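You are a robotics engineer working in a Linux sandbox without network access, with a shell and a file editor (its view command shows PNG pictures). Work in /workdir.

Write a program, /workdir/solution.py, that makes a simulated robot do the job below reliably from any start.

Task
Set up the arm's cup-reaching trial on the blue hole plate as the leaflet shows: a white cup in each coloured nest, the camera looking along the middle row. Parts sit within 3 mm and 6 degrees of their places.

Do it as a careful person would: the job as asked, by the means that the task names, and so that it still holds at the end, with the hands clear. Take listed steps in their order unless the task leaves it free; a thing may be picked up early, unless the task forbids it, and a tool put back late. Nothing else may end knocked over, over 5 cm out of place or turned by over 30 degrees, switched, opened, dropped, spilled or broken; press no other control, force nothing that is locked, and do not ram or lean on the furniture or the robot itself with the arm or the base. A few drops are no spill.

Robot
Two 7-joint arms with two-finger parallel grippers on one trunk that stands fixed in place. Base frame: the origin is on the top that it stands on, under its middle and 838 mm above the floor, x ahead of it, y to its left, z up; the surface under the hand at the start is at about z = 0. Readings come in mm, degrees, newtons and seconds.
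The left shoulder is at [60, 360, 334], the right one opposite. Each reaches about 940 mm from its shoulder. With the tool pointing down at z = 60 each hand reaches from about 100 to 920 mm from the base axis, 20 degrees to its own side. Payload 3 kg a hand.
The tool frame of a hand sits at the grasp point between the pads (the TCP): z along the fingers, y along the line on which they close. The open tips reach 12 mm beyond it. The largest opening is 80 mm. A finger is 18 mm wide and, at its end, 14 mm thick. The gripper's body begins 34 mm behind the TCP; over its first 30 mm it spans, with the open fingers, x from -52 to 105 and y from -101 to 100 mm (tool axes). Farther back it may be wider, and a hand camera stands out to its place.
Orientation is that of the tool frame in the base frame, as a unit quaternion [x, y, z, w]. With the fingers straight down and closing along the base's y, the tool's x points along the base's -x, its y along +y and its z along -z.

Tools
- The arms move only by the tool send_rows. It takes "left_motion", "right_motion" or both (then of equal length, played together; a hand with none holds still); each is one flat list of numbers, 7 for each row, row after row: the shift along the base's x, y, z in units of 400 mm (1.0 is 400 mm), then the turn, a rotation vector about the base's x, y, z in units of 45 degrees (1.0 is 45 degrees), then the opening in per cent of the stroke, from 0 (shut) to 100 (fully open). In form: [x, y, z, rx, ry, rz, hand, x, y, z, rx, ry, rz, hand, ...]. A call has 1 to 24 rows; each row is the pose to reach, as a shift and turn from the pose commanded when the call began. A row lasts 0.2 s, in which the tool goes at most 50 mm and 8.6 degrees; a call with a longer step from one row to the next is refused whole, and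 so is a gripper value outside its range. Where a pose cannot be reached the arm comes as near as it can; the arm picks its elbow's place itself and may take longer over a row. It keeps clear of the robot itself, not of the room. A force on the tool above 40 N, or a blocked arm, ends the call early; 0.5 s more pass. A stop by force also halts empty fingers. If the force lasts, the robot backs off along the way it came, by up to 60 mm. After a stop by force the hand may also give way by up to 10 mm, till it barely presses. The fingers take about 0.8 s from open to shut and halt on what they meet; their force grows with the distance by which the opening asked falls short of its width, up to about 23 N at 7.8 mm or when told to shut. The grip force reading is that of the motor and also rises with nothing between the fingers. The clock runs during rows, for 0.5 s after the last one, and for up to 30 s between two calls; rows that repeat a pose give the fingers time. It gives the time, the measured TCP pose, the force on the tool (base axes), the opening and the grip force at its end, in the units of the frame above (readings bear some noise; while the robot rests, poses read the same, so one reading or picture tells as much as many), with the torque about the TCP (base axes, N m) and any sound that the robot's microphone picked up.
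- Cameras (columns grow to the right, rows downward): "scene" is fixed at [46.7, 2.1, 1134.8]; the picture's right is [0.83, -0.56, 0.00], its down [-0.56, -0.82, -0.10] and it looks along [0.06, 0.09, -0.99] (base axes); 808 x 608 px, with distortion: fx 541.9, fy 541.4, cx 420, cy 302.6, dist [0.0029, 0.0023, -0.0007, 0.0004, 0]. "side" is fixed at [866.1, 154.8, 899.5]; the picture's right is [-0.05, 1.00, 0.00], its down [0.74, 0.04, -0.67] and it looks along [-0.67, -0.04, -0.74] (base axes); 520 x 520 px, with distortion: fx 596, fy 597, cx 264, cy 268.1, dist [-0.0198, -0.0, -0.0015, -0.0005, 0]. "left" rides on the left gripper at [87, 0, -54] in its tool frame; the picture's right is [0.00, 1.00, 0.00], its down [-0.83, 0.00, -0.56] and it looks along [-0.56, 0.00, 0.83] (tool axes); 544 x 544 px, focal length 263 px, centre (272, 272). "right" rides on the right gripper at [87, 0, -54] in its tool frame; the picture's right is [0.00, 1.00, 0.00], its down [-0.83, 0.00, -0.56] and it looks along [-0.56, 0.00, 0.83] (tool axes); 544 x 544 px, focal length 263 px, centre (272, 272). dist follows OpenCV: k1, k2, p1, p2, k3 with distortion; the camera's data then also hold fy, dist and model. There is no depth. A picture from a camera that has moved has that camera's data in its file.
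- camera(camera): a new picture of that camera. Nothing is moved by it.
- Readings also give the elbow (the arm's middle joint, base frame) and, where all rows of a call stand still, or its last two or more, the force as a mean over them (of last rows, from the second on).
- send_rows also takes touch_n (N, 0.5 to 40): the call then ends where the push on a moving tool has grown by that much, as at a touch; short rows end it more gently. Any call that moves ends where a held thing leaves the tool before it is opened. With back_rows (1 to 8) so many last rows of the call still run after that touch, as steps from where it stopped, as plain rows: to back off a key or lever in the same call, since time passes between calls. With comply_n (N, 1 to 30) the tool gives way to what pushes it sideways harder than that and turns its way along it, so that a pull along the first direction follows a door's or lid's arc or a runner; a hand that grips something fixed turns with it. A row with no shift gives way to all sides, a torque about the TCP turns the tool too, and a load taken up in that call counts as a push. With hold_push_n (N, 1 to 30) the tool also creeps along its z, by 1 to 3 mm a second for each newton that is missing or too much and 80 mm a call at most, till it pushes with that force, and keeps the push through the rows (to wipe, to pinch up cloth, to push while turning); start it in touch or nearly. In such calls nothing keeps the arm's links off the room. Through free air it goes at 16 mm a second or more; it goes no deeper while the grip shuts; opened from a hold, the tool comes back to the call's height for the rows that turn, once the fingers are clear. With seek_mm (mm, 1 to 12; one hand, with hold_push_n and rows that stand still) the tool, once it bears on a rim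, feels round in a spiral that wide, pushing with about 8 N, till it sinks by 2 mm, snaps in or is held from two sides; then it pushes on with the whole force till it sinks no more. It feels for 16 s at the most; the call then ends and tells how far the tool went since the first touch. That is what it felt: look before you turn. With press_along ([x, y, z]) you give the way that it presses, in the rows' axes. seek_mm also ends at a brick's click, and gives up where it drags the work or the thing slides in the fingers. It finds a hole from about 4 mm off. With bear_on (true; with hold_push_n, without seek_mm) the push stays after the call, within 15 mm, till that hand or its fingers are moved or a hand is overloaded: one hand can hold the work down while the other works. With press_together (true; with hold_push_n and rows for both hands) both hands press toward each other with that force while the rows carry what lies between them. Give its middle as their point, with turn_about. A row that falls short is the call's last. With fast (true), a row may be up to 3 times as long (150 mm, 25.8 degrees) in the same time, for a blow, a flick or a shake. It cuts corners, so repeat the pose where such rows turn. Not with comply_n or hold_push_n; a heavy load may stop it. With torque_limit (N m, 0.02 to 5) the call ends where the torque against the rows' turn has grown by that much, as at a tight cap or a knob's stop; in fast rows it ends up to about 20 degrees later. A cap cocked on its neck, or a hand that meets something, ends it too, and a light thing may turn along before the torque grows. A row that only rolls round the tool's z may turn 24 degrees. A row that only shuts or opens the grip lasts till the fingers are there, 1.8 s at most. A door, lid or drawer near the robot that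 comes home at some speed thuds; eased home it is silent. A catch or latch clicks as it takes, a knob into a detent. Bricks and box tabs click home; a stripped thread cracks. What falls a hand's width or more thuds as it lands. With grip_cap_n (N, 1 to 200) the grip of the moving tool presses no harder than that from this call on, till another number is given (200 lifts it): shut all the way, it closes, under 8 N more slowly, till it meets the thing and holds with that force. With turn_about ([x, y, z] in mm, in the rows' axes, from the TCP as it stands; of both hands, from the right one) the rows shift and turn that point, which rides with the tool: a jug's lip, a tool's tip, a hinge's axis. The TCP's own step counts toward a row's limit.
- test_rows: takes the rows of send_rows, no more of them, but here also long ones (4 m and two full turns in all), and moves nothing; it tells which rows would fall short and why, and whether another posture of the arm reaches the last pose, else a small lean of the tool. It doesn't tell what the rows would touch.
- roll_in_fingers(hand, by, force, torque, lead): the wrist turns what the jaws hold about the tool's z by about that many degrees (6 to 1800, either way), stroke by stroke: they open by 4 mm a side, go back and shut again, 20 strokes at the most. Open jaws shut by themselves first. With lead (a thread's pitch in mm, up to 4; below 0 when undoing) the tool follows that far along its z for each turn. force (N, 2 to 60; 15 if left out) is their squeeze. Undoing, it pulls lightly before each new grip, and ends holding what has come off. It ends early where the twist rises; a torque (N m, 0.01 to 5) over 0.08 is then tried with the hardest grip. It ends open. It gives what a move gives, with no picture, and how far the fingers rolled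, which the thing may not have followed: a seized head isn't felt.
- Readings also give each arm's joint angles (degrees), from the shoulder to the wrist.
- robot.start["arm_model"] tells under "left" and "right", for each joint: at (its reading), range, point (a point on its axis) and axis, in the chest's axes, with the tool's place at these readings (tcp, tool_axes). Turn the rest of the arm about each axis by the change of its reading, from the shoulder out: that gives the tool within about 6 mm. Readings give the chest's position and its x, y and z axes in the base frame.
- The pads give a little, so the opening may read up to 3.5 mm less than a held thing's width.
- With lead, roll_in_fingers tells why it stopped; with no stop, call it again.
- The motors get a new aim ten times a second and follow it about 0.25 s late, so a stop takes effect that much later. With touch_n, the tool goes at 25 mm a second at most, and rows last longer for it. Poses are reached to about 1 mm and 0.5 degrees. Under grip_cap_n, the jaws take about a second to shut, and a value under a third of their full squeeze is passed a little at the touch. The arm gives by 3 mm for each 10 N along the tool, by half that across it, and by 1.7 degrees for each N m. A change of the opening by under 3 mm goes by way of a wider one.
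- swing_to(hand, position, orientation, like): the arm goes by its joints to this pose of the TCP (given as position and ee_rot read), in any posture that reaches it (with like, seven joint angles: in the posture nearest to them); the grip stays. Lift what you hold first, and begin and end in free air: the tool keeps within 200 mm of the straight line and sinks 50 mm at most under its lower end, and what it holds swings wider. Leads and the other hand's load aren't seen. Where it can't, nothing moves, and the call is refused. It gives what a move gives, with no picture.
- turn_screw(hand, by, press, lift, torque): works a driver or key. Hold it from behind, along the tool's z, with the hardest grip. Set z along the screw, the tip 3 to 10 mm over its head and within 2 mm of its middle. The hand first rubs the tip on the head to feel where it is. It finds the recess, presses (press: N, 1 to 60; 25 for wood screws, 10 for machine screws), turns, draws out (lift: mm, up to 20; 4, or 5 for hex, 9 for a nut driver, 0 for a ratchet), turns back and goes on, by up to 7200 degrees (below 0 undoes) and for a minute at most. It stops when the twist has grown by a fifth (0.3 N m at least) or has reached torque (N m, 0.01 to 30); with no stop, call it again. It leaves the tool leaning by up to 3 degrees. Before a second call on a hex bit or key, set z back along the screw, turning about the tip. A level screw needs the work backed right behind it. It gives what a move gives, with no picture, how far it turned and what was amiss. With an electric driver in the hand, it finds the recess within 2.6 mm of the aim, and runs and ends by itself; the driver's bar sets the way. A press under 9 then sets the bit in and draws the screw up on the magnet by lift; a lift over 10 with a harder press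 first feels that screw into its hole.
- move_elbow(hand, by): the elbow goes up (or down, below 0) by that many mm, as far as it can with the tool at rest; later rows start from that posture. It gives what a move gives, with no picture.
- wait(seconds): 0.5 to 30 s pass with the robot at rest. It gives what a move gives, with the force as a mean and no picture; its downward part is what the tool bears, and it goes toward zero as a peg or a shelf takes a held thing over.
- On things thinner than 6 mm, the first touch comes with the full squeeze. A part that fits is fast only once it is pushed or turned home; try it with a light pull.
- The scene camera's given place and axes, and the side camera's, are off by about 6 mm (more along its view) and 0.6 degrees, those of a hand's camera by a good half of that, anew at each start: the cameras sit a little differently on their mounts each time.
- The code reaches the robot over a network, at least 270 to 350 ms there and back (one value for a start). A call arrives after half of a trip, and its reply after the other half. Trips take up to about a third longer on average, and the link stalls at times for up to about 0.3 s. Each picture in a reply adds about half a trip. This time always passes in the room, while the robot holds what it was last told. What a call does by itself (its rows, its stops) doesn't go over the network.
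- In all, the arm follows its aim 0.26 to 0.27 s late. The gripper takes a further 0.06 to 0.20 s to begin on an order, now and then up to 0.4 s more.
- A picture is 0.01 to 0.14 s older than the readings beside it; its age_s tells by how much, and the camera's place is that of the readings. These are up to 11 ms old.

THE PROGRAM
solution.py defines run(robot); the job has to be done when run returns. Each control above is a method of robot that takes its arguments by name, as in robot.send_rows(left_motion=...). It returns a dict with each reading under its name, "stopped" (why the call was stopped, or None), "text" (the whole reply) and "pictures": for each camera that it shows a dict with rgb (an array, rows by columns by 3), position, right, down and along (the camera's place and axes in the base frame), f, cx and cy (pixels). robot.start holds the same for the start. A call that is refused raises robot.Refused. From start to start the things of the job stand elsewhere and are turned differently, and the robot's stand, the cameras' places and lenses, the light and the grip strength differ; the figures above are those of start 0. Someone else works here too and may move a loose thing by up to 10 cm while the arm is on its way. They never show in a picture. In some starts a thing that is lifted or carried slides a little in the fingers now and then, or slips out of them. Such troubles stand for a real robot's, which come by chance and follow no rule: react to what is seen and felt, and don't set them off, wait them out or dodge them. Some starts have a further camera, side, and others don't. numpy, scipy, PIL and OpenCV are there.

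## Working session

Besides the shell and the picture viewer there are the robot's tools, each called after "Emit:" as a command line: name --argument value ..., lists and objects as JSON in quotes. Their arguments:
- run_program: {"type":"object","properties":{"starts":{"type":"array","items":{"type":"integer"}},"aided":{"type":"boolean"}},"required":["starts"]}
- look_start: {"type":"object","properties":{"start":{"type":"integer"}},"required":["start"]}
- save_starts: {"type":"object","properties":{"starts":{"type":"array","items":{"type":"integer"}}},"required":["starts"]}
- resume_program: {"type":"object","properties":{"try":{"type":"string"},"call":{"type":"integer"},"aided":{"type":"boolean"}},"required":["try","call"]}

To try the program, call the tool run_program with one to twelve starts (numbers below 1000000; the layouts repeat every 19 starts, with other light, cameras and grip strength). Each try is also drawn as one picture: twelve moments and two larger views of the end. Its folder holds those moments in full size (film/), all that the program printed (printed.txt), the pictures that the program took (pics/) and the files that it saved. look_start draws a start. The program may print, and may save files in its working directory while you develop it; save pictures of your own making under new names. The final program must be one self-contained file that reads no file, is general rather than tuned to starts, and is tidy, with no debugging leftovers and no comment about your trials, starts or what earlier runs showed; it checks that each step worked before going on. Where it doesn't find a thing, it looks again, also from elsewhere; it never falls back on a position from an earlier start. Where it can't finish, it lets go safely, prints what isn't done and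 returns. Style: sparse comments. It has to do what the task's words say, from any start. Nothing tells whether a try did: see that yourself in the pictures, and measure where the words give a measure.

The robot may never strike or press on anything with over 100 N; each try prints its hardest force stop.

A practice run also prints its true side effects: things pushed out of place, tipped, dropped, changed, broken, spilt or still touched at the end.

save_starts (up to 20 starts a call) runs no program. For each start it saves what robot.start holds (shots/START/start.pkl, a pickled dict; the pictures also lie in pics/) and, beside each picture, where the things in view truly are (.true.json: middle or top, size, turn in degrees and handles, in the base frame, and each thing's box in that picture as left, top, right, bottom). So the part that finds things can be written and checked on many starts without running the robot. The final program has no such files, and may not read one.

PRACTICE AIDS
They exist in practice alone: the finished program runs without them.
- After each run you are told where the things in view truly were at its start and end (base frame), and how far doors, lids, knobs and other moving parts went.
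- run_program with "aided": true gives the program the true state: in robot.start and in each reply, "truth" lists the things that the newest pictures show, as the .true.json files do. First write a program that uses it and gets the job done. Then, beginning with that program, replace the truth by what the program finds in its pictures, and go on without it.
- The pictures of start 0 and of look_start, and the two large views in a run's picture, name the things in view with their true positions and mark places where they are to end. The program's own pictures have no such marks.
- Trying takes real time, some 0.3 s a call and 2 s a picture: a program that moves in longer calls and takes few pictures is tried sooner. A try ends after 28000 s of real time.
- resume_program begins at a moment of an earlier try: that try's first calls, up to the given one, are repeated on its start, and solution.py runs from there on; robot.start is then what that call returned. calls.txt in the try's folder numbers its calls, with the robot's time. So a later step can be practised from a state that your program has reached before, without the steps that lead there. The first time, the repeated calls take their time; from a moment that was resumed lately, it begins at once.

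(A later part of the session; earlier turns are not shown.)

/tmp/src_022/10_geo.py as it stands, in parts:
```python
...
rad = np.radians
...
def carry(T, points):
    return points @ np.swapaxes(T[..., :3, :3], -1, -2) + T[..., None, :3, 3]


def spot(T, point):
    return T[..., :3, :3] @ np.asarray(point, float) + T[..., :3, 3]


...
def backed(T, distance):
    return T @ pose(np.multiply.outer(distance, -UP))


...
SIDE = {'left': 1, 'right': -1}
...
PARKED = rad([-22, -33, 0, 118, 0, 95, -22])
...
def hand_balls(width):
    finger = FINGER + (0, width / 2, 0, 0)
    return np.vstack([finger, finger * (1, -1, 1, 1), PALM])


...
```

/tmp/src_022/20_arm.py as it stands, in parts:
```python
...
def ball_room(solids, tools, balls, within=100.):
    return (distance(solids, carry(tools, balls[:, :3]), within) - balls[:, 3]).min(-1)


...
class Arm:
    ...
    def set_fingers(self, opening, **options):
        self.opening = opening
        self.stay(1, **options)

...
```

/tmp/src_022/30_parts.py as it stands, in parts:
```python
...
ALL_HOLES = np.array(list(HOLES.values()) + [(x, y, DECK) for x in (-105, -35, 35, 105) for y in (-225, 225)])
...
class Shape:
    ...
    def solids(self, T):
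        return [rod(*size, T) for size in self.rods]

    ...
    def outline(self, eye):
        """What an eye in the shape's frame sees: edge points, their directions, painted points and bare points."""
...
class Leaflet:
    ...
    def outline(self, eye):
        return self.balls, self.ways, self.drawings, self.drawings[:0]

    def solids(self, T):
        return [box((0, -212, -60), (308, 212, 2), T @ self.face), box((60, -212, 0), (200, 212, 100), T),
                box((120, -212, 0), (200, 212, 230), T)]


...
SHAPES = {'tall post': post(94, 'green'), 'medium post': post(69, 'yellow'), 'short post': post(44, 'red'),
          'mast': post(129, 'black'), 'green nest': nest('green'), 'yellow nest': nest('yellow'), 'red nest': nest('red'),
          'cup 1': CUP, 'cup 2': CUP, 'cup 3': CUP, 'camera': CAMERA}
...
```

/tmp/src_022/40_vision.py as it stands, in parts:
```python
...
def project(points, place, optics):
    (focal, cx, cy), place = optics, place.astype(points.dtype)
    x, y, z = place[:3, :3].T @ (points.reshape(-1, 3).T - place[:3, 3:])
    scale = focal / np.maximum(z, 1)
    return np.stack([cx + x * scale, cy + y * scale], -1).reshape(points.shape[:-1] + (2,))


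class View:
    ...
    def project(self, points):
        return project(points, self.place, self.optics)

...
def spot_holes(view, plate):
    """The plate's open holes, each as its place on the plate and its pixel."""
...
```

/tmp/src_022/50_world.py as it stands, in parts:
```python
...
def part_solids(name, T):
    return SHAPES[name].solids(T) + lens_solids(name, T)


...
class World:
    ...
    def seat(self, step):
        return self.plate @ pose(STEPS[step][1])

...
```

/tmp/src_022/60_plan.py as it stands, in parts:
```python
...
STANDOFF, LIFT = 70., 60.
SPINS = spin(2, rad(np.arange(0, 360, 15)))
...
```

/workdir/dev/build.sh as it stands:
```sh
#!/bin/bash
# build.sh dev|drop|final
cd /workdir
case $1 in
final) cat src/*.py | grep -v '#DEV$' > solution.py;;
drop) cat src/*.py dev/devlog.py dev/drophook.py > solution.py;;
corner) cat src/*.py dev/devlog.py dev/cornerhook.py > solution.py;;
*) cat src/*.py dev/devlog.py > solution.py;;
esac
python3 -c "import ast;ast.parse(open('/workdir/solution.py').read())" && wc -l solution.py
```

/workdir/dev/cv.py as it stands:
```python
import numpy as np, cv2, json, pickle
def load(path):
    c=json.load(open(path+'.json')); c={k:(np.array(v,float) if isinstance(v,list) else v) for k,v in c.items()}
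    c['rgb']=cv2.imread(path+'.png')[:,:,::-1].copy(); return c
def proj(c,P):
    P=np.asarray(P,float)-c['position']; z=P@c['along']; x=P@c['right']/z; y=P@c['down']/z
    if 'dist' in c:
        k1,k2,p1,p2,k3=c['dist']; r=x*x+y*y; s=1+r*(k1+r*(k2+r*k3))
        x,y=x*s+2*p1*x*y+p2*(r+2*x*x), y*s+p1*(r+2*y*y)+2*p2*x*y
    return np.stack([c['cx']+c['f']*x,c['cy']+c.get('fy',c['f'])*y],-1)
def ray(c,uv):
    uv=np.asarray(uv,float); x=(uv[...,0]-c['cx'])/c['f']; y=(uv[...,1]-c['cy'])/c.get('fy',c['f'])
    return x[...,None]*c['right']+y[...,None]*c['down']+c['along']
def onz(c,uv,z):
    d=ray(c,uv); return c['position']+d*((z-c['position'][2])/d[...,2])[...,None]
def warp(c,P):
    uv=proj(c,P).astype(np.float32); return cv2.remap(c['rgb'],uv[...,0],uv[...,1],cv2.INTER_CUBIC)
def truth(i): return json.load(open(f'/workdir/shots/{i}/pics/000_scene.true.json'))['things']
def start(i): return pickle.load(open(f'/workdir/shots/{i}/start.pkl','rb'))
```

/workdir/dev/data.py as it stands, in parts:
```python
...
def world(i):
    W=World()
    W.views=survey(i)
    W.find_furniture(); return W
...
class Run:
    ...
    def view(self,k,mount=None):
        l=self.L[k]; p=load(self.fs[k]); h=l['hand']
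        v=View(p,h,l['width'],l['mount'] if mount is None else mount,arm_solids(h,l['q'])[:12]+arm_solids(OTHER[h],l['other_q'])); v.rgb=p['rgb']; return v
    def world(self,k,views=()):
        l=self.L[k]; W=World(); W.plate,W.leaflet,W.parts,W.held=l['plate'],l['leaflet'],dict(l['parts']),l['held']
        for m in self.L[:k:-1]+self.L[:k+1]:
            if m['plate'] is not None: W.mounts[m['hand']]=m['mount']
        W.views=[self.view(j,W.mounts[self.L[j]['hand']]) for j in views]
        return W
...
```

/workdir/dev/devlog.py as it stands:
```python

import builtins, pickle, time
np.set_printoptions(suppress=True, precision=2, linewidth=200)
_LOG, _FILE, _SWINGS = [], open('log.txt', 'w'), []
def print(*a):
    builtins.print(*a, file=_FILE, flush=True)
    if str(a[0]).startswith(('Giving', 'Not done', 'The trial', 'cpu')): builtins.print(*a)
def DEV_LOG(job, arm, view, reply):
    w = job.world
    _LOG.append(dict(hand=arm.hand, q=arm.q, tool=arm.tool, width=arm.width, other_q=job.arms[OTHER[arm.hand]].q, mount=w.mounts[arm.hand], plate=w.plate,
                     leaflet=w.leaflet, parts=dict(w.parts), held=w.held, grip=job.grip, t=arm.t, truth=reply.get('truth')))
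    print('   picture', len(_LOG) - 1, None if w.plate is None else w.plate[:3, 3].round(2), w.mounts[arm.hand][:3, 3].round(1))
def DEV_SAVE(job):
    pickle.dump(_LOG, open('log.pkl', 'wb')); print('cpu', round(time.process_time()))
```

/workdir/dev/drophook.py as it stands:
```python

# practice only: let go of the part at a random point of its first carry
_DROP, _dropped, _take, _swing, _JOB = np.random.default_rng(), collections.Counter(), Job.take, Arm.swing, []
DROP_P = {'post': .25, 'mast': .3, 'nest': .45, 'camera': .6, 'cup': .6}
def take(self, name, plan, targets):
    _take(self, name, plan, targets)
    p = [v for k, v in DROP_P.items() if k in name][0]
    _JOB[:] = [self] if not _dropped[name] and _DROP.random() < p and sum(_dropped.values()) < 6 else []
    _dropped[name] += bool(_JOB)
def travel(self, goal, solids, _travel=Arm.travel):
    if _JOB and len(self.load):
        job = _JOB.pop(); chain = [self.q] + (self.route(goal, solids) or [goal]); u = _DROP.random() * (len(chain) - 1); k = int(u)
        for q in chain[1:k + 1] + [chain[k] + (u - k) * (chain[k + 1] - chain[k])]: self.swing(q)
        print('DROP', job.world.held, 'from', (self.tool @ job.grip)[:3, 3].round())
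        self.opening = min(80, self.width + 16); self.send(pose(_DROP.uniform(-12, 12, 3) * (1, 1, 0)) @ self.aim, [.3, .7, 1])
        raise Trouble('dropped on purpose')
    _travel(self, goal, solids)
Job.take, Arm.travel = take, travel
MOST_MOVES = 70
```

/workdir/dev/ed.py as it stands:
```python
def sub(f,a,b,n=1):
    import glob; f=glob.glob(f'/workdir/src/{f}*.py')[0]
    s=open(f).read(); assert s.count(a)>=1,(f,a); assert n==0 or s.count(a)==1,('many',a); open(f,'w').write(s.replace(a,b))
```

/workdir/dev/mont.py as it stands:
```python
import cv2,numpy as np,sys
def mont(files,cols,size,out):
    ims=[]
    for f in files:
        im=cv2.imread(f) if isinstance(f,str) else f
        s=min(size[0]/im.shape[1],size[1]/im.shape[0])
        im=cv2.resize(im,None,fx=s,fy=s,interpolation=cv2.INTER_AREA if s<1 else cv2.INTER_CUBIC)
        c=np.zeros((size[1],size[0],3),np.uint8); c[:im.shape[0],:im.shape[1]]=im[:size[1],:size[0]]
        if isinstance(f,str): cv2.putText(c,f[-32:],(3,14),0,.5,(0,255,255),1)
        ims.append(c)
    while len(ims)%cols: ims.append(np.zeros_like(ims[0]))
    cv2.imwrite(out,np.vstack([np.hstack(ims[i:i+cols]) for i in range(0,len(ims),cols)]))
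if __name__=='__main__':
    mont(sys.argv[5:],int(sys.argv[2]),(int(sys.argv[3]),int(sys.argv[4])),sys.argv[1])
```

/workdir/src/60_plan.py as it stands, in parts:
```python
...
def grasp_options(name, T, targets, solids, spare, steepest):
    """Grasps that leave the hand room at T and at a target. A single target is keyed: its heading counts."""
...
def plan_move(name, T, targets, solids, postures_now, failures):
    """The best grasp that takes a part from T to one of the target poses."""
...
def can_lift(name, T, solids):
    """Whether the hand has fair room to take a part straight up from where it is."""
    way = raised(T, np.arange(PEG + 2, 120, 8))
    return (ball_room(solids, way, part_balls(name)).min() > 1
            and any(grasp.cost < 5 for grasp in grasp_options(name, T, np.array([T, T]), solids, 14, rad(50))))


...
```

```bash
cd /workdir/dev; export OMP_NUM_THREADS=1 OPENBLAS_NUM_THREADS=1; python3 - <<'E'
from ed import sub
sub('70',"""        name, T = world.held, arm.tool @ self.grip
        arm.set_fingers(self.plan.opening, grip_cap_n=200)
""","""        name, T, wide = world.held, arm.tool @ self.grip, min(self.plan.width + 34, 80)
        room = ball_room(world.solids(), backed(arm.tool, np.arange(0, STANDOFF, 10)), hand_balls(wide)).min()
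        arm.set_fingers(wide if room > 7 else self.plan.opening, grip_cap_n=200)
""")
E
cat simall.sh; time ./simall.sh 2>&1 | cut -c1-230
```

```text
#!/bin/bash
cd /workdir/dev; export OMP_NUM_THREADS=1 OPENBLAS_NUM_THREADS=1
(timeout 1500 python3 sim.py 0 1 2 3 4 5 6 7 8 9 > /tmp/a.txt 2>&1 & timeout 1500 python3 sim.py 10 11 12 13 14 15 16 17 18 > /tmp/b.txt 2>&1; wait); cat /tmp/a.txt /tmp/b.txt | cut -c1-260
0 ok 341s cpu 39 tp:l2.9 mp:l2.8*90 mp:l6.4 sp:l1.5 mm:l1.2 rn:r3.2 yn:r3.5 gn:r3.0 cc:r2.6 cc:r1.0 c2:r1.0 c3:r1.1 c1:l1.8 []
1 ok 314s cpu 56 sp:l1.5*0 tp:l1.1 mp:l1.1 sp:l1.5 mm:l1.2 rn:l2.4 yn:l3.3 gn:l2.5 cc:r3.1 c3:r1.1 c2:r1.4 c1:r1.6 []
2 ok 284s cpu 47 tp:l0.9 mp:l0.3 sp:l1.7 mm:l1.2 rn:r2.5 yn:r2.7 gn:r2.3 cc:r1.3 c3:r2.5 c2:r1.4 c1:r1.7 []
3 ok 335s cpu 55 tp:l1.4 mp:r4.5 sp:l4.4 mm:l2.5 yn:l4.7 rn:r2.9 gn:l3.3 cc:r3.9 c2:r1.5 c3:r2.2 c1:r1.7 []
4 ok 290s cpu 46 tp:r6.3 mp:r1.1 sp:r1.8 mm:r1.1 rn:r2.5 yn:l2.1 gn:l4.1 cc:l1.7 c2:l1.5 c3:l1.6 c1:l1.8 []
5 ok 324s cpu 53 tp:l1.9 mp:l0.9 sp:l1.4 rn:l2.9*0 mm:l1.2 rn:r2.6 yn:r1.5 cc:r1.3*0 gn:r2.4 cc:r1.3 c2:r1.2 c3:r1.9 c1:r1.7 []
6 ok 291s cpu 56 tp:l1.7 mp:l3.3 sp:l1.2 mm:l1.2 rn:l2.2 yn:l1.8 gn:r3.4 cc:r2.1 c3:r1.2 c1:r1.5 c2:r1.3 []
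7 ok 318s cpu 65 tp:l1.0 mp:l1.1 sp:l1.4 mm:l1.2 rn:l2.0 yn:l1.6 gn:l2.4 cc:l5.0 cc:l1.7 c3:r2.7 c2:r1.7 c1:r1.7 []
8 ok 305s cpu 44 tp:l1.1 mp:l0.6 sp:l1.9 mm:l1.2 rn:r5.3 yn:l2.2 gn:l2.4 cc:l5.6 cc:l2.1 c3:l1.3 c1:l0.7 c2:l1.2 []
9 ok 292s cpu 39 tp:l0.9 mp:l0.4 sp:l1.7 mm:l1.2 rn:l1.4 yn:r5.3 gn:r2.8 cc:r3.4 c2:r0.8 c1:r1.5 c3:r1.9 []
10 ok 342s cpu 52 tp:l1.7*90 tp:l6.0 mp:l1.4 sp:l2.7*90 sp:r7.1 mm:r1.4 rn:r2.9 yn:r1.5 gn:r2.1 cc:l2.7 c2:l1.3 c1:l1.5 c3:r2.8 []
11 ok 313s cpu 58 tp:l0.8 mp:l0.9 sp:l1.2 mm:l1.2 rn:l1.4 yn:l3.1 gn:r2.6 cc:r6.2 cc:r0.8 c2:r1.2 c3:r2.5 c1:r1.7 []
12 ok 296s cpu 44 tp:l0.9 mp:r4.9 sp:l2.3 mm:l1.2 rn:l1.4 yn:r2.3 gn:r3.0 cc:r2.1 c2:r0.9 c1:r1.5 c3:r1.5 []
13 ok 334s cpu 50 tp:l2.9*90 tp:l6.1 mp:l1.0 sp:l2.2 mm:l1.1 rn:r4.4 yn:r1.6 gn:l2.3 cc:l2.2 c3:r3.6 c1:r1.5 c2:r2.2 []
14 ok 290s cpu 41 tp:l1.4 mp:l0.4 sp:l1.1 mm:l1.2 rn:l1.4 yn:r2.7 gn:l2.3 cc:r3.2 c3:r2.7 c2:r1.5 c1:r1.7 []
15 ok 323s cpu 47 tp:l0.9 mp:l4.4 sp:l1.6 mm:l1.3 rn:l1.4 yn:l2.7 gn:r2.4 cc:l7.5 cc:r1.8 c1:r1.2 c2:r1.1 c3:r2.1 []
16 ok 353s cpu 103 tp:l1.8*90 tp:l5.8 mp:l1.0 sp:l1.6 mm:l1.2 rn:l1.5 yn:l2.4 gn:l1.6 cc:r8.2*93 cc:r5.5 cc:r1.6 c2:r1.3 c1:r1.4 c3:r2.5 []
17 ok 282s cpu 50 tp:l1.0 mp:l0.8 sp:l1.6 mm:l1.2 rn:l1.5 yn:l2.0 gn:l1.8 cc:l7.4 c2:r2.2 c3:r1.5 c1:r1.7 []
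18 ok 303s cpu 41 tp:l1.1 mp:l3.3 sp:l1.7 yn:r3.0*0 mm:r1.4 rn:r2.2 yn:r1.8 gn:r1.5 cc:r1.9 c2:r0.9 c1:l1.8 c3:l4.6 []
real	8m19.918s
user	14m39.118s
sys	0m31.908s
```

```bash
cd /workdir/dev; ./build.sh dev; cat s2.sh
```

```text
1810 solution.py
#!/bin/bash
# very short account: moves and troubles
for d in /workdir/runs/$1; do echo "== $(basename $d)"; python3 - $d <<'PY'
import sys,re
out='';pic=0
for l in open(sys.argv[1]+'/log.txt'):
    l=l.rstrip()
    if l.startswith('   picture'): pic=int(l.split()[1])
    if l.startswith('MOVE'):
        m=re.match(r'MOVE (.*) (left|right) (\S+) to \[(.*?)\] (\d+) hold \[.*\] (\S+)',l); out+=f" | {m[1].replace(' ','')[:9]} {m[2][0]}{m[3]}>{','.join(x.rstrip('.') for x in m[4].split())} p{float(m[6]):.0f}"
    elif l.startswith('PUSH'): out+=' | '+re.sub(r'\s+',' ',l.replace('.',''))
    elif 'lowered' in l:
        z=float(l.split()[-1].strip('[]') or l.split()[-2]); out+=f' L{z}' if abs(z)>2.5 else ''
    elif 'lens check' in l: out+=' lens'+l.strip(' ]').split()[-1]
    elif 'seek' in l: out+=' SEEK'
    elif l.startswith('found') and out: out+=' {'+re.sub(r'\s+',' ',re.sub(r'\.\d\b|\.(?=[ \]])','',l[6:]))+f' #{pic}}}'
    elif l.startswith(('dropped','cpu')): pass
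    elif not l.startswith((' ','found','again')): out+='\n  ! '+l[:90]+f' #{pic}'
o=[]
for x in out.split('\n'):
    if x not in o[-4:]: o.append(x)
print('\n'.join(o))
PY
done
```

Emit:
run_program --starts '[114,115,117,118,119,124]' --aided true

```text
start 114: the program ran to its end; ended at 789 s after 327 calls; force stops 0; side effects: none; picture: runs/023_start114/film.png
truly, at the start (base frame, mm): short post middle [416.0, 66.0, 22.0], turned -50.0 degrees; red cup nest middle [298.0, 400.0, 15.0], turned 6.0 degrees; white trial cup middle [138.0, 195.0, 25.0], turned 92.0 degrees; medium post middle [176.0, -25.0, 13.0], turned -91.0 degrees; yellow cup nest middle [406.0, -42.0, 14.0], turned -82.0 degrees; white trial cup middle [452.0, 385.0, 25.0], turned 59.0 degrees; tall post middle [21.0, -126.0, 47.0], turned 143.0 degrees; green cup nest middle [100.0, 11.0, 15.0], turned 111.0 degrees; white trial cup middle [437.0, 149.0, 25.0], turned -3.0 degrees; camera mast middle [415.0, -165.0, 69.0], turned -90.0 degrees; white trial camera middle [337.0, 221.0, 39.0], turned -121.0 degrees; leaflet middle [613.0, 21.0, 133.0], turned -83.0 degrees; cell camera head middle [877.0, 481.0, 123.0], turned to 0.0 degrees (shut -90.0, open 90.0); cell camera lens middle [898.0, 455.0, 132.0], turned to -0.1 degrees (shut -15.0, open 60.0); camera lead middle [802.0, 571.0, 19.0]; cell camera middle [876.0, 501.0, 87.0], turned -90.0 degrees
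truly, at the end (base frame, mm): short post middle [255.0, 5.0, 26.0], turned -110.0 degrees; red cup nest middle [256.0, 5.0, 49.0], turned 67.0 degrees; white trial cup middle [367.0, 59.0, 104.0], turned 107.0 degrees; medium post middle [365.0, 60.0, 39.0], turned 165.0 degrees; yellow cup nest middle [366.0, 60.0, 74.0], turned -4.0 degrees; white trial cup middle [365.0, -50.0, 129.0], turned -62.0 degrees; tall post middle [365.0, -50.0, 51.0], turned 173.0 degrees; green cup nest middle [365.0, -50.0, 99.0], turned 171.0 degrees; white trial cup middle [255.0, 5.0, 79.0], turned 132.0 degrees; camera mast middle [310.0, 170.0, 69.0], turned 150.0 degrees; white trial camera middle [310.0, 167.0, 158.0], turned 1.0 degrees
truly, parts that move: cell camera head turns from -90 (shut) to 90 (open) degrees: 0 at the start, 0 to 0 on the way, 0 at the end; cell camera lens turns from -15 (shut) to 60 (open) degrees: -0.1 at the start, -0.1 to -0.1 on the way, -0.1 at the end; tester lid clamp turns from 0 (shut) to 90 (open) degrees: 90 at the start, 90 to 90 on the way, 90 at the end; tester lid turns from 0 (shut) to 100 (open) degrees: -0 at the start, -0 to -0 on the way, -0 at the end; sprung pin bed slides from 0 (shut) to 1 (open) mm: -0 at the start, -0 to -0 on the way, -0 at the end
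The trial is set up.
cpu 196

start 115: the program ran to its end; ended at 534 s after 251 calls; force stops 0; side effects: none; picture: runs/023_start115/film.png
truly, at the start (base frame, mm): short post middle [401.0, -158.0, 22.0], turned 83.0 degrees; red cup nest middle [140.0, 75.0, 15.0], turned -58.0 degrees; white trial cup middle [280.0, 196.0, 25.0], turned -151.0 degrees; medium post middle [262.0, -280.0, 35.0], turned 173.0 degrees; yellow cup nest middle [265.0, 367.0, 15.0], turned -54.0 degrees; white trial cup middle [392.0, 320.0, 25.0], turned -119.0 degrees; tall post middle [507.0, -301.0, 47.0], turned 118.0 degrees; green cup nest middle [105.0, -54.0, 15.0], turned -116.0 degrees; white trial cup middle [478.0, 322.0, 25.0], turned 95.0 degrees; camera mast middle [415.0, -215.0, 69.0], turned -90.0 degrees; white trial camera middle [172.0, 169.0, 39.0], turned -168.0 degrees; leaflet middle [600.0, -18.0, 133.0], turned -85.0 degrees; cell camera head middle [877.0, 431.0, 123.0], turned to 0.0 degrees (shut -90.0, open 90.0); camera lead middle [802.0, 521.0, 19.0]; cell camera lens middle [898.0, 406.0, 132.0], turned to -0.1 degrees (shut -15.0, open 60.0); cell camera middle [876.0, 452.0, 87.0], turned -90.0 degrees
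truly, at the end (base frame, mm): short post middle [255.0, -45.0, 26.0], turned 83.0 degrees; red cup nest middle [255.0, -45.0, 49.0], turned -88.0 degrees; white trial cup middle [255.0, -46.0, 79.0], turned 149.0 degrees; medium post middle [365.0, 10.0, 39.0], turned 173.0 degrees; yellow cup nest middle [365.0, 10.0, 74.0], turned -144.0 degrees; white trial cup middle [366.0, 10.0, 104.0], turned -134.0 degrees; tall post middle [365.0, -100.0, 51.0], turned 102.0 degrees; green cup nest middle [365.0, -100.0, 99.0], turned -104.0 degrees; white trial cup middle [365.0, -100.0, 129.0], turned 65.0 degrees; camera mast middle [310.0, 120.0, 69.0], turned -75.0 degrees; white trial camera middle [310.0, 117.0, 158.0], turned -2.0 degrees
truly, parts that move: cell camera head turns from -90 (shut) to 90 (open) degrees: 0 at the start, 0 to 0 on the way, 0 at the end; cell camera lens turns from -15 (shut) to 60 (open) degrees: -0.1 at the start, -0.1 to -0.1 on the way, -0.1 at the end; tester lid clamp turns from 0 (shut) to 90 (open) degrees: 90 at the start, 90 to 90 on the way, 90 at the end; tester lid turns from 0 (shut) to 100 (open) degrees: -0 at the start, -0 to -0 on the way, -0 at the end
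The trial is set up.
cpu 112

start 117: the program ran to its end; ended at 824 s after 340 calls; force stops 0; side effects: none; picture: runs/023_start117/film.png
truly, at the start (base frame, mm): short post middle [210.0, -310.0, 22.0], turned 83.0 degrees; red cup nest middle [297.0, 191.0, 15.0], turned 117.0 degrees; white trial cup middle [377.0, 353.0, 25.0], turned 75.0 degrees; medium post middle [38.0, 80.0, 35.0], turned -67.0 degrees; yellow cup nest middle [110.0, -52.0, 14.0], turned -174.0 degrees; white trial cup middle [406.0, 242.0, 25.0], turned -164.0 degrees; tall post middle [85.0, -127.0, 47.0], turned 16.0 degrees; green cup nest middle [323.0, 54.0, 14.0], turned 92.0 degrees; white trial cup middle [250.0, 346.0, 25.0], turned -132.0 degrees; camera mast middle [315.0, -215.0, 69.0], turned -90.0 degrees; white trial camera middle [52.0, 157.0, 39.0], turned 178.0 degrees; leaflet middle [473.0, -102.0, 133.0], turned -91.0 degrees; cell camera head middle [777.0, 431.0, 123.0], turned to 0.0 degrees (shut -90.0, open 90.0); cell camera lens middle [798.0, 406.0, 132.0], turned to -0.1 degrees (shut -15.0, open 60.0); cell camera middle [776.0, 451.0, 87.0], turned -90.0 degrees; camera lead middle [702.0, 521.0, 19.0]
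truly, at the end (base frame, mm): short post middle [155.0, -45.0, 26.0], turned 69.0 degrees; red cup nest middle [155.0, -45.0, 49.0], turned 86.0 degrees; white trial cup middle [265.0, -100.0, 129.0], turned -30.0 degrees; medium post middle [265.0, 10.0, 39.0], turned -111.0 degrees; yellow cup nest middle [265.0, 9.0, 74.0], turned 134.0 degrees; white trial cup middle [156.0, -45.0, 79.0], turned -30.0 degrees; tall post middle [265.0, -100.0, 51.0], turned 106.0 degrees; green cup nest middle [265.0, -100.0, 99.0], turned 100.0 degrees; white trial cup middle [266.0, 10.0, 104.0], turned -87.0 degrees; camera mast middle [210.0, 120.0, 69.0], turned -165.0 degrees; white trial camera middle [210.0, 116.0, 158.0], turned 1.0 degrees
truly, parts that move: cell camera head turns from -90 (shut) to 90 (open) degrees: 0 at the start, 0 to 0 on the way, 0 at the end; cell camera lens turns from -15 (shut) to 60 (open) degrees: -0.1 at the start, -0.1 to -0.1 on the way, -0.1 at the end; tester lid clamp turns from 0 (shut) to 90 (open) degrees: 90 at the start, 90 to 90 on the way, 90 at the end; tester lid turns from 0 (shut) to 100 (open) degrees: -0 at the start, -0 to -0 on the way, -0 at the end
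The trial is set up.
cpu 187

start 118: the program ran to its end; ended at 490 s after 210 calls; force stops 0; side effects: none; picture: runs/023_start118/film.png
truly, at the start (base frame, mm): short post middle [440.0, -54.0, 22.0], turned 106.0 degrees; red cup nest middle [208.0, -42.0, 14.0], turned -176.0 degrees; white trial cup middle [138.0, 56.0, 25.0], turned 86.0 degrees; medium post middle [426.0, -142.0, 35.0], turned 51.0 degrees; yellow cup nest middle [442.0, 91.0, 15.0], turned -104.0 degrees; white trial cup middle [137.0, 150.0, 25.0], turned 129.0 degrees; tall post middle [170.0, -145.0, 13.0], turned 2.0 degrees; green cup nest middle [366.0, 195.0, 14.0], turned 112.0 degrees; white trial cup middle [307.0, 359.0, 25.0], turned 53.0 degrees; camera mast middle [415.0, -215.0, 69.0], turned -90.0 degrees; white trial camera middle [494.0, 297.0, 39.0], turned 18.0 degrees; leaflet middle [588.0, 5.0, 133.0], turned -89.0 degrees; cell camera head middle [877.0, 431.0, 123.0], turned to 0.0 degrees (shut -90.0, open 90.0); camera lead middle [802.0, 521.0, 19.0]; cell camera lens middle [898.0, 405.0, 132.0], turned to -0.1 degrees (shut -15.0, open 60.0); cell camera middle [876.0, 451.0, 87.0], turned -90.0 degrees
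truly, at the end (base frame, mm): short post middle [255.0, -45.0, 26.0], turned 106.0 degrees; red cup nest middle [256.0, -45.0, 49.0], turned -169.0 degrees; white trial cup middle [255.0, -45.0, 79.0], turned 27.0 degrees; medium post middle [365.0, 10.0, 39.0], turned 141.0 degrees; yellow cup nest middle [365.0, 10.0, 74.0], turned -134.0 degrees; white trial cup middle [365.0, 9.0, 104.0], turned 98.0 degrees; tall post middle [365.0, -100.0, 51.0], turned 139.0 degrees; green cup nest middle [365.0, -100.0, 99.0], turned 48.0 degrees; white trial cup middle [365.0, -100.0, 129.0], turned -36.0 degrees; camera mast middle [310.0, 120.0, 69.0], turned -45.0 degrees; white trial camera middle [310.0, 117.0, 158.0], turned -3.0 degrees
truly, parts that move: cell camera head turns from -90 (shut) to 90 (open) degrees: 0 at the start, 0 to 0 on the way, 0 at the end; cell camera lens turns from -15 (shut) to 60 (open) degrees: -0.1 at the start, -0.1 to -0.1 on the way, -0.1 at the end; tester lid clamp turns from 0 (shut) to 90 (open) degrees: 90 at the start, 90 to 90 on the way, 90 at the end; tester lid turns from 0 (shut) to 100 (open) degrees: -0 at the start, -0 to -0 on the way, -0 at the end; sprung pin bed slides from 0 (shut) to 1 (open) mm: -0 at the start, -0 to -0 on the way, -0 at the end
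The trial is set up.
cpu 105

start 119: the program ran to its end; ended at 538 s after 227 calls; force stops 0; side effects: none; picture: runs/023_start119/film.png
truly, at the start (base frame, mm): short post middle [255.0, 10.0, 26.0], turned 10.0 degrees; red cup nest middle [330.0, 171.0, 14.0], turned -96.0 degrees; white trial cup middle [260.0, 323.0, 25.0], turned 41.0 degrees; medium post middle [182.0, 16.0, 35.0], turned -115.0 degrees; yellow cup nest middle [97.0, 101.0, 15.0], turned -55.0 degrees; white trial cup middle [518.0, 320.0, 25.0], turned 73.0 degrees; tall post middle [101.0, 33.0, 47.0], turned -18.0 degrees; green cup nest middle [139.0, -77.0, 15.0], turned 66.0 degrees; white trial cup middle [436.0, 196.0, 25.0], turned -28.0 degrees; camera mast middle [415.0, -215.0, 69.0], turned -90.0 degrees; white trial camera middle [418.0, -113.0, 39.0], turned 42.0 degrees; leaflet middle [594.0, -31.0, 133.0], turned -93.0 degrees; cell camera head middle [877.0, 431.0, 123.0], turned to 0.0 degrees (shut -90.0, open 90.0); camera lead middle [802.0, 521.0, 19.0]; cell camera lens middle [898.0, 406.0, 132.0], turned to -0.1 degrees (shut -15.0, open 60.0); cell camera middle [876.0, 452.0, 87.0], turned -90.0 degrees
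truly, at the end (base frame, mm): short post middle [255.0, -45.0, 26.0], turned -65.0 degrees; red cup nest middle [256.0, -45.0, 49.0], turned -11.0 degrees; white trial cup middle [364.0, 9.0, 104.0], turned -19.0 degrees; medium post middle [365.0, 10.0, 39.0], turned -100.0 degrees; yellow cup nest middle [365.0, 10.0, 74.0], turned -130.0 degrees; white trial cup middle [365.0, -100.0, 129.0], turned 57.0 degrees; tall post middle [365.0, -100.0, 51.0], turned -33.0 degrees; green cup nest middle [365.0, -100.0, 99.0], turned 51.0 degrees; white trial cup middle [256.0, -46.0, 79.0], turned -58.0 degrees; camera mast middle [310.0, 120.0, 69.0], turned -75.0 degrees; white trial camera middle [310.0, 117.0, 158.0], turned -1.0 degrees
truly, parts that move: cell camera head turns from -90 (shut) to 90 (open) degrees: 0 at the start, 0 to 0 on the way, 0 at the end; cell camera lens turns from -15 (shut) to 60 (open) degrees: -0.1 at the start, -0.1 to -0.1 on the way, -0.1 at the end; tester lid clamp turns from 0 (shut) to 90 (open) degrees: 90 at the start, 90 to 90 on the way, 90 at the end; tester lid turns from 0 (shut) to 100 (open) degrees: -0 at the start, -0 to -0 on the way, -0 at the end; sprung pin bed slides from 0 (shut) to 1 (open) mm: -0 at the start, -0 to -0 on the way, -0 at the end
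The trial is set up.
cpu 112

start 124: the program ran to its end; ended at 619 s after 260 calls; force stops 0; side effects: none; picture: runs/023_start124/film.png
truly, at the start (base frame, mm): short post middle [180.0, -39.0, 13.0], turned 87.0 degrees; red cup nest middle [264.0, 168.0, 14.0], turned -158.0 degrees; white trial cup middle [250.0, 320.0, 25.0], turned -159.0 degrees; medium post middle [235.0, -289.0, 35.0], turned -1.0 degrees; yellow cup nest middle [126.0, 72.0, 15.0], turned -46.0 degrees; white trial cup middle [402.0, 330.0, 25.0], turned 23.0 degrees; tall post middle [447.0, -63.0, 13.0], turned -96.0 degrees; green cup nest middle [141.0, -110.0, 15.0], turned 164.0 degrees; white trial cup middle [374.0, 187.0, 25.0], turned -63.0 degrees; camera mast middle [415.0, -215.0, 69.0], turned -90.0 degrees; white trial camera middle [517.0, 367.0, 39.0], turned 123.0 degrees; leaflet middle [616.0, -64.0, 133.0], turned -81.0 degrees
truly, at the end (base frame, mm): short post middle [255.0, -45.0, 26.0], turned 143.0 degrees; red cup nest middle [255.0, -45.0, 49.0], turned 20.0 degrees; white trial cup middle [365.0, -99.0, 129.0], turned -128.0 degrees; medium post middle [365.0, 10.0, 39.0], turned 45.0 degrees; yellow cup nest middle [365.0, 10.0, 74.0], turned -136.0 degrees; white trial cup middle [366.0, 10.0, 104.0], turned 9.0 degrees; tall post middle [365.0, -100.0, 51.0], turned 42.0 degrees; green cup nest middle [365.0, -100.0, 99.0], turned 87.0 degrees; white trial cup middle [255.0, -45.0, 79.0], turned -153.0 degrees; camera mast middle [310.0, 120.0, 69.0], turned -75.0 degrees; white trial camera middle [310.0, 117.0, 158.0], turned 1.0 degrees
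truly, parts that move: tester lid clamp turns from 0 (shut) to 90 (open) degrees: 90 at the start, 90 to 90 on the way, 90 at the end; tester lid turns from 0 (shut) to 100 (open) degrees: -0 at the start, -0 to -0 on the way, -0 at the end
The trial is set up.
cpu 133
```

```bash
cd /workdir/dev; ./s2.sh '023*' | cut -c1-1500
```

```text
== 023_start114
 | tallpost l2.6>365,-50,4 p10 | mediumpos l2.8>231,75,31 p90 | mediumpos l6.6>366,60,4 p40 | shortpost l1.5>255,5,4 p10 | mast l1.2>311,170,4 p10 | rednest r3.2>255,5,34 p10 | yellownes r3.3>365,60,59 p0
  ! the right arm was stopped on its way #27 {yellow nest 0.73 [452 -1 14] 179 #36} | cup2 l1.1>130,-150,0 p0 | yellownes r13.4>310,-240,26 p150 | yellownes r4.2>365,60,59 p50 | greennest r3.7>365,-50,84 p40 | camera r2.8>311,170,119 p30 lens-29.53 | camera r1.0>310,170,119 p0 lens1.98 | cup2 l1.8>255,5,54 p0 | cup3 r1.9>365,60,79 p10 | cup1 l1.8>365,-50,104 p10
  ! The trial is set up. #74
== 023_start115
 | shortpost l1.5>205,-215,4 p10 | tallpost l1.2>365,-100,4 p10 | mediumpos l0.8>365,10,4 p10 | shortpost l1.5>255,-45,4 p0 | mast l1.2>310,120,4 p0 | rednest l2.4>255,-45,34 p10 | yellownes l3.1>365,10,59 p30 | greennest l2.5>365,-100,84 p30 | camera r3.1>310,120,119 p0 lens-1.51 | cup3 r1.1>255,-45,54 p0 | cup2 r1.3>365,10,79 p0 | cup1 r1.6>365,-100,104 p10
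  ! The trial is set up. #54
== 023_start117
 | tallpost l1.4>265,-100,4 p0 | mediumpos r4.5>265,10,4 p10 | shortpost l4.4>155,-45,4 p10 | mast l2.5>210,120,4 p30 | rednest r2.9>154,-45,34 p10 | PUSH yellow nest left [108 -96 42] [ 0 62 0] 150 | camera r3.4>175,-215,4 p0 SEEK lens31.01 | rednest r2.0>175,-215,4 p20 | yellownes l10.0>46,-159,26 p60 | rednest l1.9>155,-45,34 p10 | yellownes l6.4>265,10,59 p50 | greennest l3.3>265,-100,84 p20 | camera r2.0>210,120,119 p0 lens2.53 | cup2 r1.5>155,-45,54 p10 | cup3 r2.2>265,10,79 p30 | cup1 r1.6>265,-100,104 p10
  ! The trial is set up. #74
== 023_start118
 | tallpost r6.2>365,-100,4 p60
  ! REFUSED [ 58.   3.  13. 160. -15.  46.  -7.] [  39.   30.    9.  111.  -14.   99. -185.] #9 | mediumpos r1.1>365,10,4 p0 | shortpost r1.9>255,-45,4 p0 | mast r1.0>310,120,4 p0 | rednest r3.0>255,-45,34 p30 | yellownes r2.0>365,10,59 p10 | greennest r4.5>365,-100,84 p40 | camera r1.5>310,120,119 p10 lens-1.52 | cup2 r0.9>255,-45,54 p0 | cup1 r0.7>365,10,79 p0 | cup3 r1.7>365,-100,104 p10
  ! The trial is set up. #51
== 023_start119
 | tallpost l1.9>365,-100,4 p10 | mediumpos l0.9>365,10,4 p0 | shortpost l1.4>255,-45,4 p0 | mast l1.2>310,120,4 p0 | rednest r4.6>255,-45,34 p30 | yellownes r1.5>365,10,59 p10 | camera r1.3>205,-215,4 p10 lens-1.53 | greennest r2.4>365,-100,84 p20 | camera r1.3>310,120,119 p0 lens-0.47 | cup1 r1.2>255,-45,54 p10 | cup2 r1.9>365,10,79 p10 | cup3 r1.7>365,-100,104 p10
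  ! The trial is set up. #55
== 023_start124
 | tallpost l1.8>293,10,31 p90 | tallpost l5.8>365,-100,4 p50 | mediumpos l1.4>365,10,4 p10 | shortpost l2.7>288,-365,13 p90 | shortpost r7.0>255,-45,4 p40 SEEK | shortpost r1.8>255,-45,4 p0 | mast r1.2>310,120,4 p0 | rednest r3.2>255,-45,34 p30 | yellownes r1.5>365,10,59 p10 | greennest r2.1>365,-100,84 p20 | camera l2.7>310,120,119 p10 lens0.52 | cup2 l1.3>255,-45,54 p0 | cup1 l1.0>365,10,79 p10 | cup3 r2.8>365,-100,104 p20
  ! The trial is set up. #60
```

```bash
cd /workdir/runs; grep -B8 -A3 "was stopped" 023_start114/log.txt | cut -c1-190; echo; awk '/^MOVE red nest right 2.9/,/^MOVE red nest right 2.0/' 023_start117/log.txt | grep -v "picture\|swing" | cut -c1-190; echo; awk '/^MOVE short post right 7/,/^MOVE short post right 1.8/' 023_start124/log.txt | cut -c1-190
```

```text
   track yellow nest 0.58 [-0.8  0.2  0. ] <--
   track tall post 0.41 [-1.  -0.3  0. ] 
   track medium post 0.61 [-1.5 -0.1  0. ] 
  312s right rows touch at [410.9 -42.7  22.8] off [-0.3 -0.5 -0.3] 0.1 w 65.5 F [-0.3, 0.5, 0.2] 
  313s right rows grip_ at [411.  -42.9  21.9] off [-0.2 -0.7 -1.2] 0.1 w 50.8 F [-0.1, 0.4, 0.3] 
  316s right rows  at [411.8 -41.7  83.2] off [0.6 0.5 0.1] 0.2 w 50.8 F [-0.2, 1.2, 0.1] 
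  317s right swing  at [412.1 -42.3 108.2] off [ 0.1 -0.1  0.1] 0.1 w 50.8 F [-0.9, 0.6, -0.3] 
  320s right swing  at [366.4  59.2 143.4] off [ 0.4 -0.7  0.5] 0.3 w 0.0 F [-0.5, -0.8, 0.4] stopped (right hand): the held thing left the tool; the comm
the right arm was stopped on its way
  321s right rows grip_ at [366.4  59.2 143.3] off [ 0.   0.  -0.1] 0.1 w 66.0 F [-0.5, -0.3, -0.1] 
  323s right rows  at [365.5  58.8 205. ] off [-0.9 -0.4  1.7] 0.2 w 66.0 F [-0.3, 0.1, 0.2] 
  328s right swing  at [ 355.3 -135.5  302.4] off [ 0.3 -0.5  0.4] 0.3 w 66.0 F [-0.6, -0.8, 0.3] 

MOVE red nest right 2.9 to [154. -45.  34.] 24 hold [ 0.  0. 22.] 10.0 open 66
  248s right rows  at [297.1 178.7  90.4] off [ 0.4  0.2 -0. ] 0.2 w 66.3 F [-0.8, 0.2, 0.2] 
   track red nest 0.58 [1.  0.8 0. ] <--
   track cup 2 0.53 [1.7 0.6 0. ] 
   track cup 3 0.57 [0.9 0.6 0. ] 
  253s right rows touch at [296.1 191.   21.9] off [-1.5 -0.5  0.4] 0.2 w 66.3 F [0.2, 0.5, -0.5] 
  255s right rows grip_ at [296.2 191.   22.1] off [-1.4 -0.5  0.6] 0.2 w 51.0 F [0.1, -1.1, 1.5] 
  257s right rows  at [296.  193.9  81.7] off [-1.6  2.4  0.2] 0.2 w 51.0 F [-0.3, 0.1, -0.1] 
   in hand 0.55 0.56 [-0.2  0.  -0. ] [-0.   0.5 -0. ]
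  267s right rows touch at [155.1 -46.2  75.6] off [-0.2 -1.4  1.6] 0.4 w 51.0 F [-0.3, 0.1, 0.1] 
  268s right rows touch at [155.4 -44.7  73.3] off [-0.  -1.3  0.8] 0.3 w 51.0 F [-0.2, -1.6, -0.6] 
  271s right rows hold_ press at [155.7 -44.4  56.3] off [  0.3  -1.  -16.2] 0.2 w 51.0 F [-1.3, -1.6, 6.6] 
   lowered [0.4 0.4 0.3]
  273s right rows grip_ at [155.7 -44.5  56.3] off [ 0.  -0.1  0. ] 0.2 w 80.0 F [-0.2, -0.2, -0.1] 
  275s right rows  at [168.8 -41.5 121.8] off [ 0.7 -0.3 -3.3] 0.0 w 80.0 F [0.0, 0.6, -0.5] 
   track red nest 0.6 [-0.1  0.3  0. ] <--
PUSH yellow nest left [108. -96.  42.] [ 0. 62.  0.] 15.0
  296s left rows  at [394.3 495.4 552.5] off [ 0.1  0.4 -0.1] 0.2 w 0.0 F [0.6, -0.9, 0.7] 
   track yellow nest 0.57 [-0.9 -0.1  0. ] <--
   track red nest 0.61 [0.7 0.6 0. ] 
  306s left rows touch at [106.5 -96.3  42. ] off [-0.8  0.1 -0.4] 0.2 w 0.0 F [0.7, 0.1, 0.0] 
  310s left rows touch at [106.4 -35.3  42.4] off [-0.9 -0.9 -0. ] 0.2 w 0.0 F [0.5, 0.2, 0.1] 
  312s left rows  at [107.  -39.8 102.2] off [ 0.6 -0.5 -0.2] 0.0 w 0.0 F [0.1, 0.5, 0.4] 
  319s left rows  at [355.   90.  302.3] off [-0.   0.   0.3] 0.0 w 79.8 F [0.2, 0.2, -0.7] 
again camera 0.58 [-0.   0.7 -0. ] [-0.  0.  0.]
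again cup 3 0.63 [ 0.4  0.5 -0. ] [-0.  0. -0.]
again cup 2 0.65 [ 0.5 -0.1  0. ] [-0. -0.  0.]
again cup 1 0.67 [0.6 0.3 0. ] [-0. -0. -0.]
again red nest 0.71 [ 0.7  0.1 -0. ] [ 0.  0. -0.]
again yellow nest 0.53 [ 5.  -2.7  0.4] [-4.  2. -3.]
again green nest 0.66 [-0.2 -0.   0. ] [ 0.  1. -0.]
again mast 0.74 [ 0.2 -0.5  0. ] [ 0. -0. -0.]
again medium post 0.34 [-0.2  0.4  0. ] [ 0. -0.  0.]
again tall post 0.59 [-0.2 -0.2  0. ] [ 0.  0. -0.]
MOVE camera right 3.4 to [ 175. -215.    4.] 120 hold [ 0.  0. 56.] 0.0 open 54.4
  377s right rows  at [ 51.9 153.4 125.7] off [-0.1  0.  -0.3] 0.3 w 53.9 F [-0.1, 0.1, 0.9] 
   track camera 0.53 [0.2 1.4 0. ] <--
  382s right rows touch at [ 53.2 155.6  54.9] off [ 1.   0.9 -1.1] 0.3 w 53.9 F [1.0, -0.2, -0.4] 
  383s right rows grip_ at [ 53.  155.5  54.8] off [ 0.8  0.8 -1.2] 0.3 w 40.4 F [-0.3, -0.7, 0.3] 
  385s right rows  at [ 51.8 154.6 114.8] off [-0.4 -0.1 -1.2] 0.3 w 40.4 F [0.2, 0.2, -1.3] 
   in hand 0.29 0.33 [-1.2 -0.   0.3] [-0.  -0.4  0. ]
  399s right rows touch at [313.4 233.1  77.5] off [-1.1 -2.   0.4] 0.3 w 40.4 F [-1.2, 0.0, -0.9] 
  400s right rows touch at [314.7 236.2  77.6] off [-0.9 -0.8  0.9] 0.3 w 40.4 F [0.1, 0.7, -1.4] 
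  401s right rows touch at [315.7 234.8  77. ] off [ 0.3 -1.1  0.8] 0.3 w 40.4 F [0.4, -0.1, -1.3] 
  402s right rows touch at [314.6 234.8  76.4] off [ 0.4 -1.4  0.1] 0.3 w 40.4 F [-0.1, 0.2, -0.5] 
  405s right rows hold_ press at [315.3 234.3  71. ] off [ 1.1 -1.9 -5.3] 0.4 w 40.4 F [-2.3, -4.8, 6.9] 
  408s right rows hold_ seek_ press at [314.3 232.7  59.7] off [  0.1  -3.5 -16.6] 1.1 w 40.4 F [-0.7, -0.5, 0.5] stopped in row 4 (right hand): it sank and bears again, or i
   lowered [-0.2 -2.4  0.6]
  410s right rows grip_ at [314.3 232.7  59.7] off [0. 0. 0.] 0.2 w 74.6 F [-0.2, 0.2, 0.4] 
  412s right rows  at [314.4 230.3 130.8] off [-0.  -0.5  1.1] 0.0 w 74.6 F [-0.7, 0.0, -0.5] 
   track medium post 0.55 [1.1 0.2 0. ] 
   track cup 1 0.53 [1.8 0.3 0. ] 
   track camera 0.68 [ 0.7 -0.1  0. ] <--
   track cup 2 0.54 [ 1.9 -0.2  0. ] 
   track cup 1 0.49 [0.5 1.  0. ] 
   track camera 0.47 [-0.2  0.9  0. ] <--
   track cup 2 0.54 [1.3 0.8 0. ] 
   track cup 3 0.53 [0.3 0.9 0. ] 
   lens check [ 0.    0.   31.01]
MOVE red nest right 2.0 to [ 175. -215.    4.] 84 hold [ 0.  0. 22.] 20.0 open 66

MOVE short post right 7.0 to [255. -45.   4.] 24 hold [-4.  0. 40.] 40.0 open 40
  206s left swing  at [ 314.9 -362.5  184.1] off [-0.1  0.  -0.1] 0.0 w 40.0 F [0.3, 0.0, 0.8] 
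  209s left swing  at [610.5 100.6 433.7] off [-0.4  1.1 -0.3] 0.4 w 40.0 F [0.1, 0.0, -0.2] 
  212s left swing  at [395.2 494.1 552.6] off [ 1.  -0.9 -0. ] 0.2 w 40.0 F [-0.1, -0.5, -0.2] 
  215s right swing  at [ 382.7 -363.2   62.6] off [-0.3  0.7 -0. ] 0.2 w 79.8 F [0.0, -1.1, 0.2] 
  217s right rows  at [ 382.7 -363.5   62.7] off [-0.3  0.4  0.1] 0.2 w 40.1 F [0.1, 0.8, -0.2] 
   picture 21 [310.34  10.39   0.  ] [-1.6  2.1  0.5]
   track short post 0.53 [-0.4 -0.7  0. ] <--
  221s right rows touch at [ 328.5 -366.9   17.1] off [-0.6 -1.3 -0.4] 0.2 w 40.1 F [0.7, 0.5, -0.3] 
  223s right rows grip_ at [ 328.7 -366.3   17.2] off [-0.4 -0.7 -0.3] 0.1 w 24.9 F [0.3, 0.1, -0.5] 
  225s right rows  at [ 328.9 -366.4   77.2] off [-0.2 -0.8 -0.3] 0.1 w 24.9 F [0.1, -0.3, -0.5] 
  228s right swing  at [ 367.8 -206.2  339.2] off [-0.3  0.   0.1] 0.3 w 24.9 F [0.2, 0.2, -0.5] 
  235s right swing  at [252.9 -41.  103.3] off [-0.4  0.  -0.1] 0.1 w 24.9 F [0.3, -0.5, -0.5] 
   picture 22 [310.34  10.39   0.  ] [-1.6  2.1  0.5]
   in hand 0.43 0.47 [-1.6  0.   0.2] [-0. -0.  0.]
  238s right rows touch at [252.1 -40.2  61.5] off [-0.5 -0.4  0.9] 0.2 w 24.9 F [0.1, 0.0, -0.6] 
  240s right rows touch at [251.8 -39.2  60.1] off [-1.2  0.2  0.5] 0.2 w 24.9 F [0.3, 0.0, -0.4] 
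  241s right rows touch at [253.7 -40.6  60.6] off [-0.1 -0.5  0.5] 0.2 w 24.9 F [-0.7, -1.1, 0.0] 
  242s right rows touch at [252.4 -39.8  60.5] off [-0.3 -0.5  0.5] 0.2 w 24.9 F [-0.6, 0.1, -0.5] 
  245s right rows hold_ press at [252.5 -40.5  49.1] off [ -0.2  -1.2 -10.9] 0.2 w 24.9 F [0.1, -3.9, 0.7] 
  251s right rows hold_ seek_ press at [251.9 -41.5  44. ] off [-0.6 -1.  -5.1] 1.1 w 25.1 F [1.0, 0.2, 0.9] stopped in row 4 (right hand): it sank and bears again, or i
   lowered [-0.7 -1.7  1.4]
  253s right rows grip_ at [251.8 -41.5  43.9] off [-0.1  0.  -0.1] 0.0 w 59.7 F [0.7, 0.4, -0.3] 
  255s right rows  at [227.9  -2.7  97.7] off [-0.8  0.5 -0. ] 0.0 w 59.7 F [0.1, -0.5, 0.2] 
   picture 23 [310.34  10.39   0.  ] [-1.6  2.1  0.5]
   track short post 0.52 [ 0.5 -3.8  0. ] <--
   track tall post 0.45 [ 2.9 -4.   0. ] 
   track medium post 0.45 [ 4.8 -2.9  0. ] 
   track green nest 0.57 [ 0.3 -2.8  0. ] 
MOVE short post right 1.8 to [255. -45.   4.] 24 hold [ 0.  0. 34.] 0.0 open 40
```

```bash
cd /workdir/dev; export OMP_NUM_THREADS=1 OPENBLAS_NUM_THREADS=1; cat > v14.py <<'E'
from data import *
R=Run('023_start124')
print([ (k,l['mount'][:3,3].round(1).tolist(),np.degrees(Rot.from_matrix(l['mount'][:3,:3]).as_rotvec()).round(2).tolist()) for k,l in enumerate(R.L) if l['hand']=='right' and k in (21,22,23,24,25,30,40,55,59)])
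for k in (22,23,24):
    v=R.view(k); l=R.L[k]; H=spot_holes(v,l['plate'])
    print(k,len(H),json.load(open(R.fs[k]+'.json')).get('age_s'))
    if len(H): print((H[:,3:]-v.project(carry(l['plate'],H[:,:3]))).round(1).T)
    for t in l['truth']:
        if 'post' in t['name']: print(t['name'],t['centre'],t['tilt'])
v=R.view(23); im=cv2.resize(v.rgb[:,:,::-1].copy(),None,fx=2,fy=2,interpolation=cv2.INTER_CUBIC); l=R.L[23]
for p in v.project(carry(l['plate'],ALL_HOLES)): cv2.circle(im,tuple(np.int32(p*2+.5)),2,(0,0,255),-1)
for n in ('short post','tall post','medium post'):
    T=l['parts'][n]; p=SHAPES[n].outline(spot(np.linalg.inv(T),v.place[:3,3]))[0]
    for x in v.project(carry(T,p)): cv2.circle(im,tuple(np.int32(x*2+.5)),1,(255,0,255),-1)
cv2.imwrite('m1.png',im)
R=Run('023_start117')
for k,l in enumerate(R.L):
    if l['held']=='mast': break
W=R.world(k+2); print({n:T[:3,3].round() for n,T in W.parts.items()})
T=W.parts['yellow nest']; S=W.solids('red nest','yellow nest'); seat=W.seat(4)
for extra in ([],part_solids('red nest',seat)):
    t0=time.time(); print(can_lift('yellow nest',T,S+extra),min([g.cost for g in grasp_options('yellow nest',T,np.array([T,T]),S+extra,14,rad(50))]+[99]),plan_move('yellow nest',T,W.seat(5)@SPINS,S+extra,{h:PARKED for h in SIDE},[]).cost,time.time()-t0)
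E
python3 v14.py
```

```text
[(21, [-1.6, 2.1, 0.5], [-0.08, 0.03, -0.25]), (22, [-1.6, 2.1, 0.5], [-0.08, 0.03, -0.25]), (23, [-1.6, 2.1, 0.5], [-0.08, 0.03, -0.25]), (24, [-1.0, -0.3, 0.2], [-0.36, -0.05, -0.33]), (25, [-1.0, -0.4, 0.2], [-0.37, -0.05, -0.34]), (30, [-1.0, -0.4, 0.3], [-0.37, -0.05, -0.37]), (55, [-1.1, 0.5, 0.8], [-0.3, -0.03, -0.33])]
22 1 0.024
[[-2.7]
 [ 2.3]]
short post [256.0, -45.0, 85.0] 1
medium post [365.0, 10.0, 39.0] 0
tall post [365.0, -100.0, 51.0] 0
23 0 0.026
short post [255.0, -45.0, 26.0] 0
medium post [365.0, 10.0, 39.0] 0
tall post [365.0, -100.0, 51.0] 0
24 7 0.039
[[ 0.2  0.1  0.  -0.  -0.7 -0.3 -0.3]
 [-0.1 -0.   0.3  0.3  0.9  0.3  0.4]]
short post [255.0, -45.0, 26.0] 0
medium post [365.0, 10.0, 39.0] 0
tall post [365.0, -100.0, 51.0] 0
{'green nest': array([315.,  55.,   2.]), 'yellow nest': array([118., -53.,   3.]), 'red nest': array([297., 191.,   0.]), 'cup 1': array([376., 353.,   0.]), 'cup 2': array([405., 242.,   0.]), 'cup 3': array([249., 346.,   0.]), 'camera': array([ 52., 153.,   0.]), 'tall post': array([ 265., -100.,    4.]), 'medium post': array([265.,  10.,   4.]), 'short post': array([155., -45.,   4.]), 'mast': array([210., 120.,   4.])}
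False 5.530443440359436 7.516938013655917 1.1532962322235107
False 99 inf 0.2962067127227783
```

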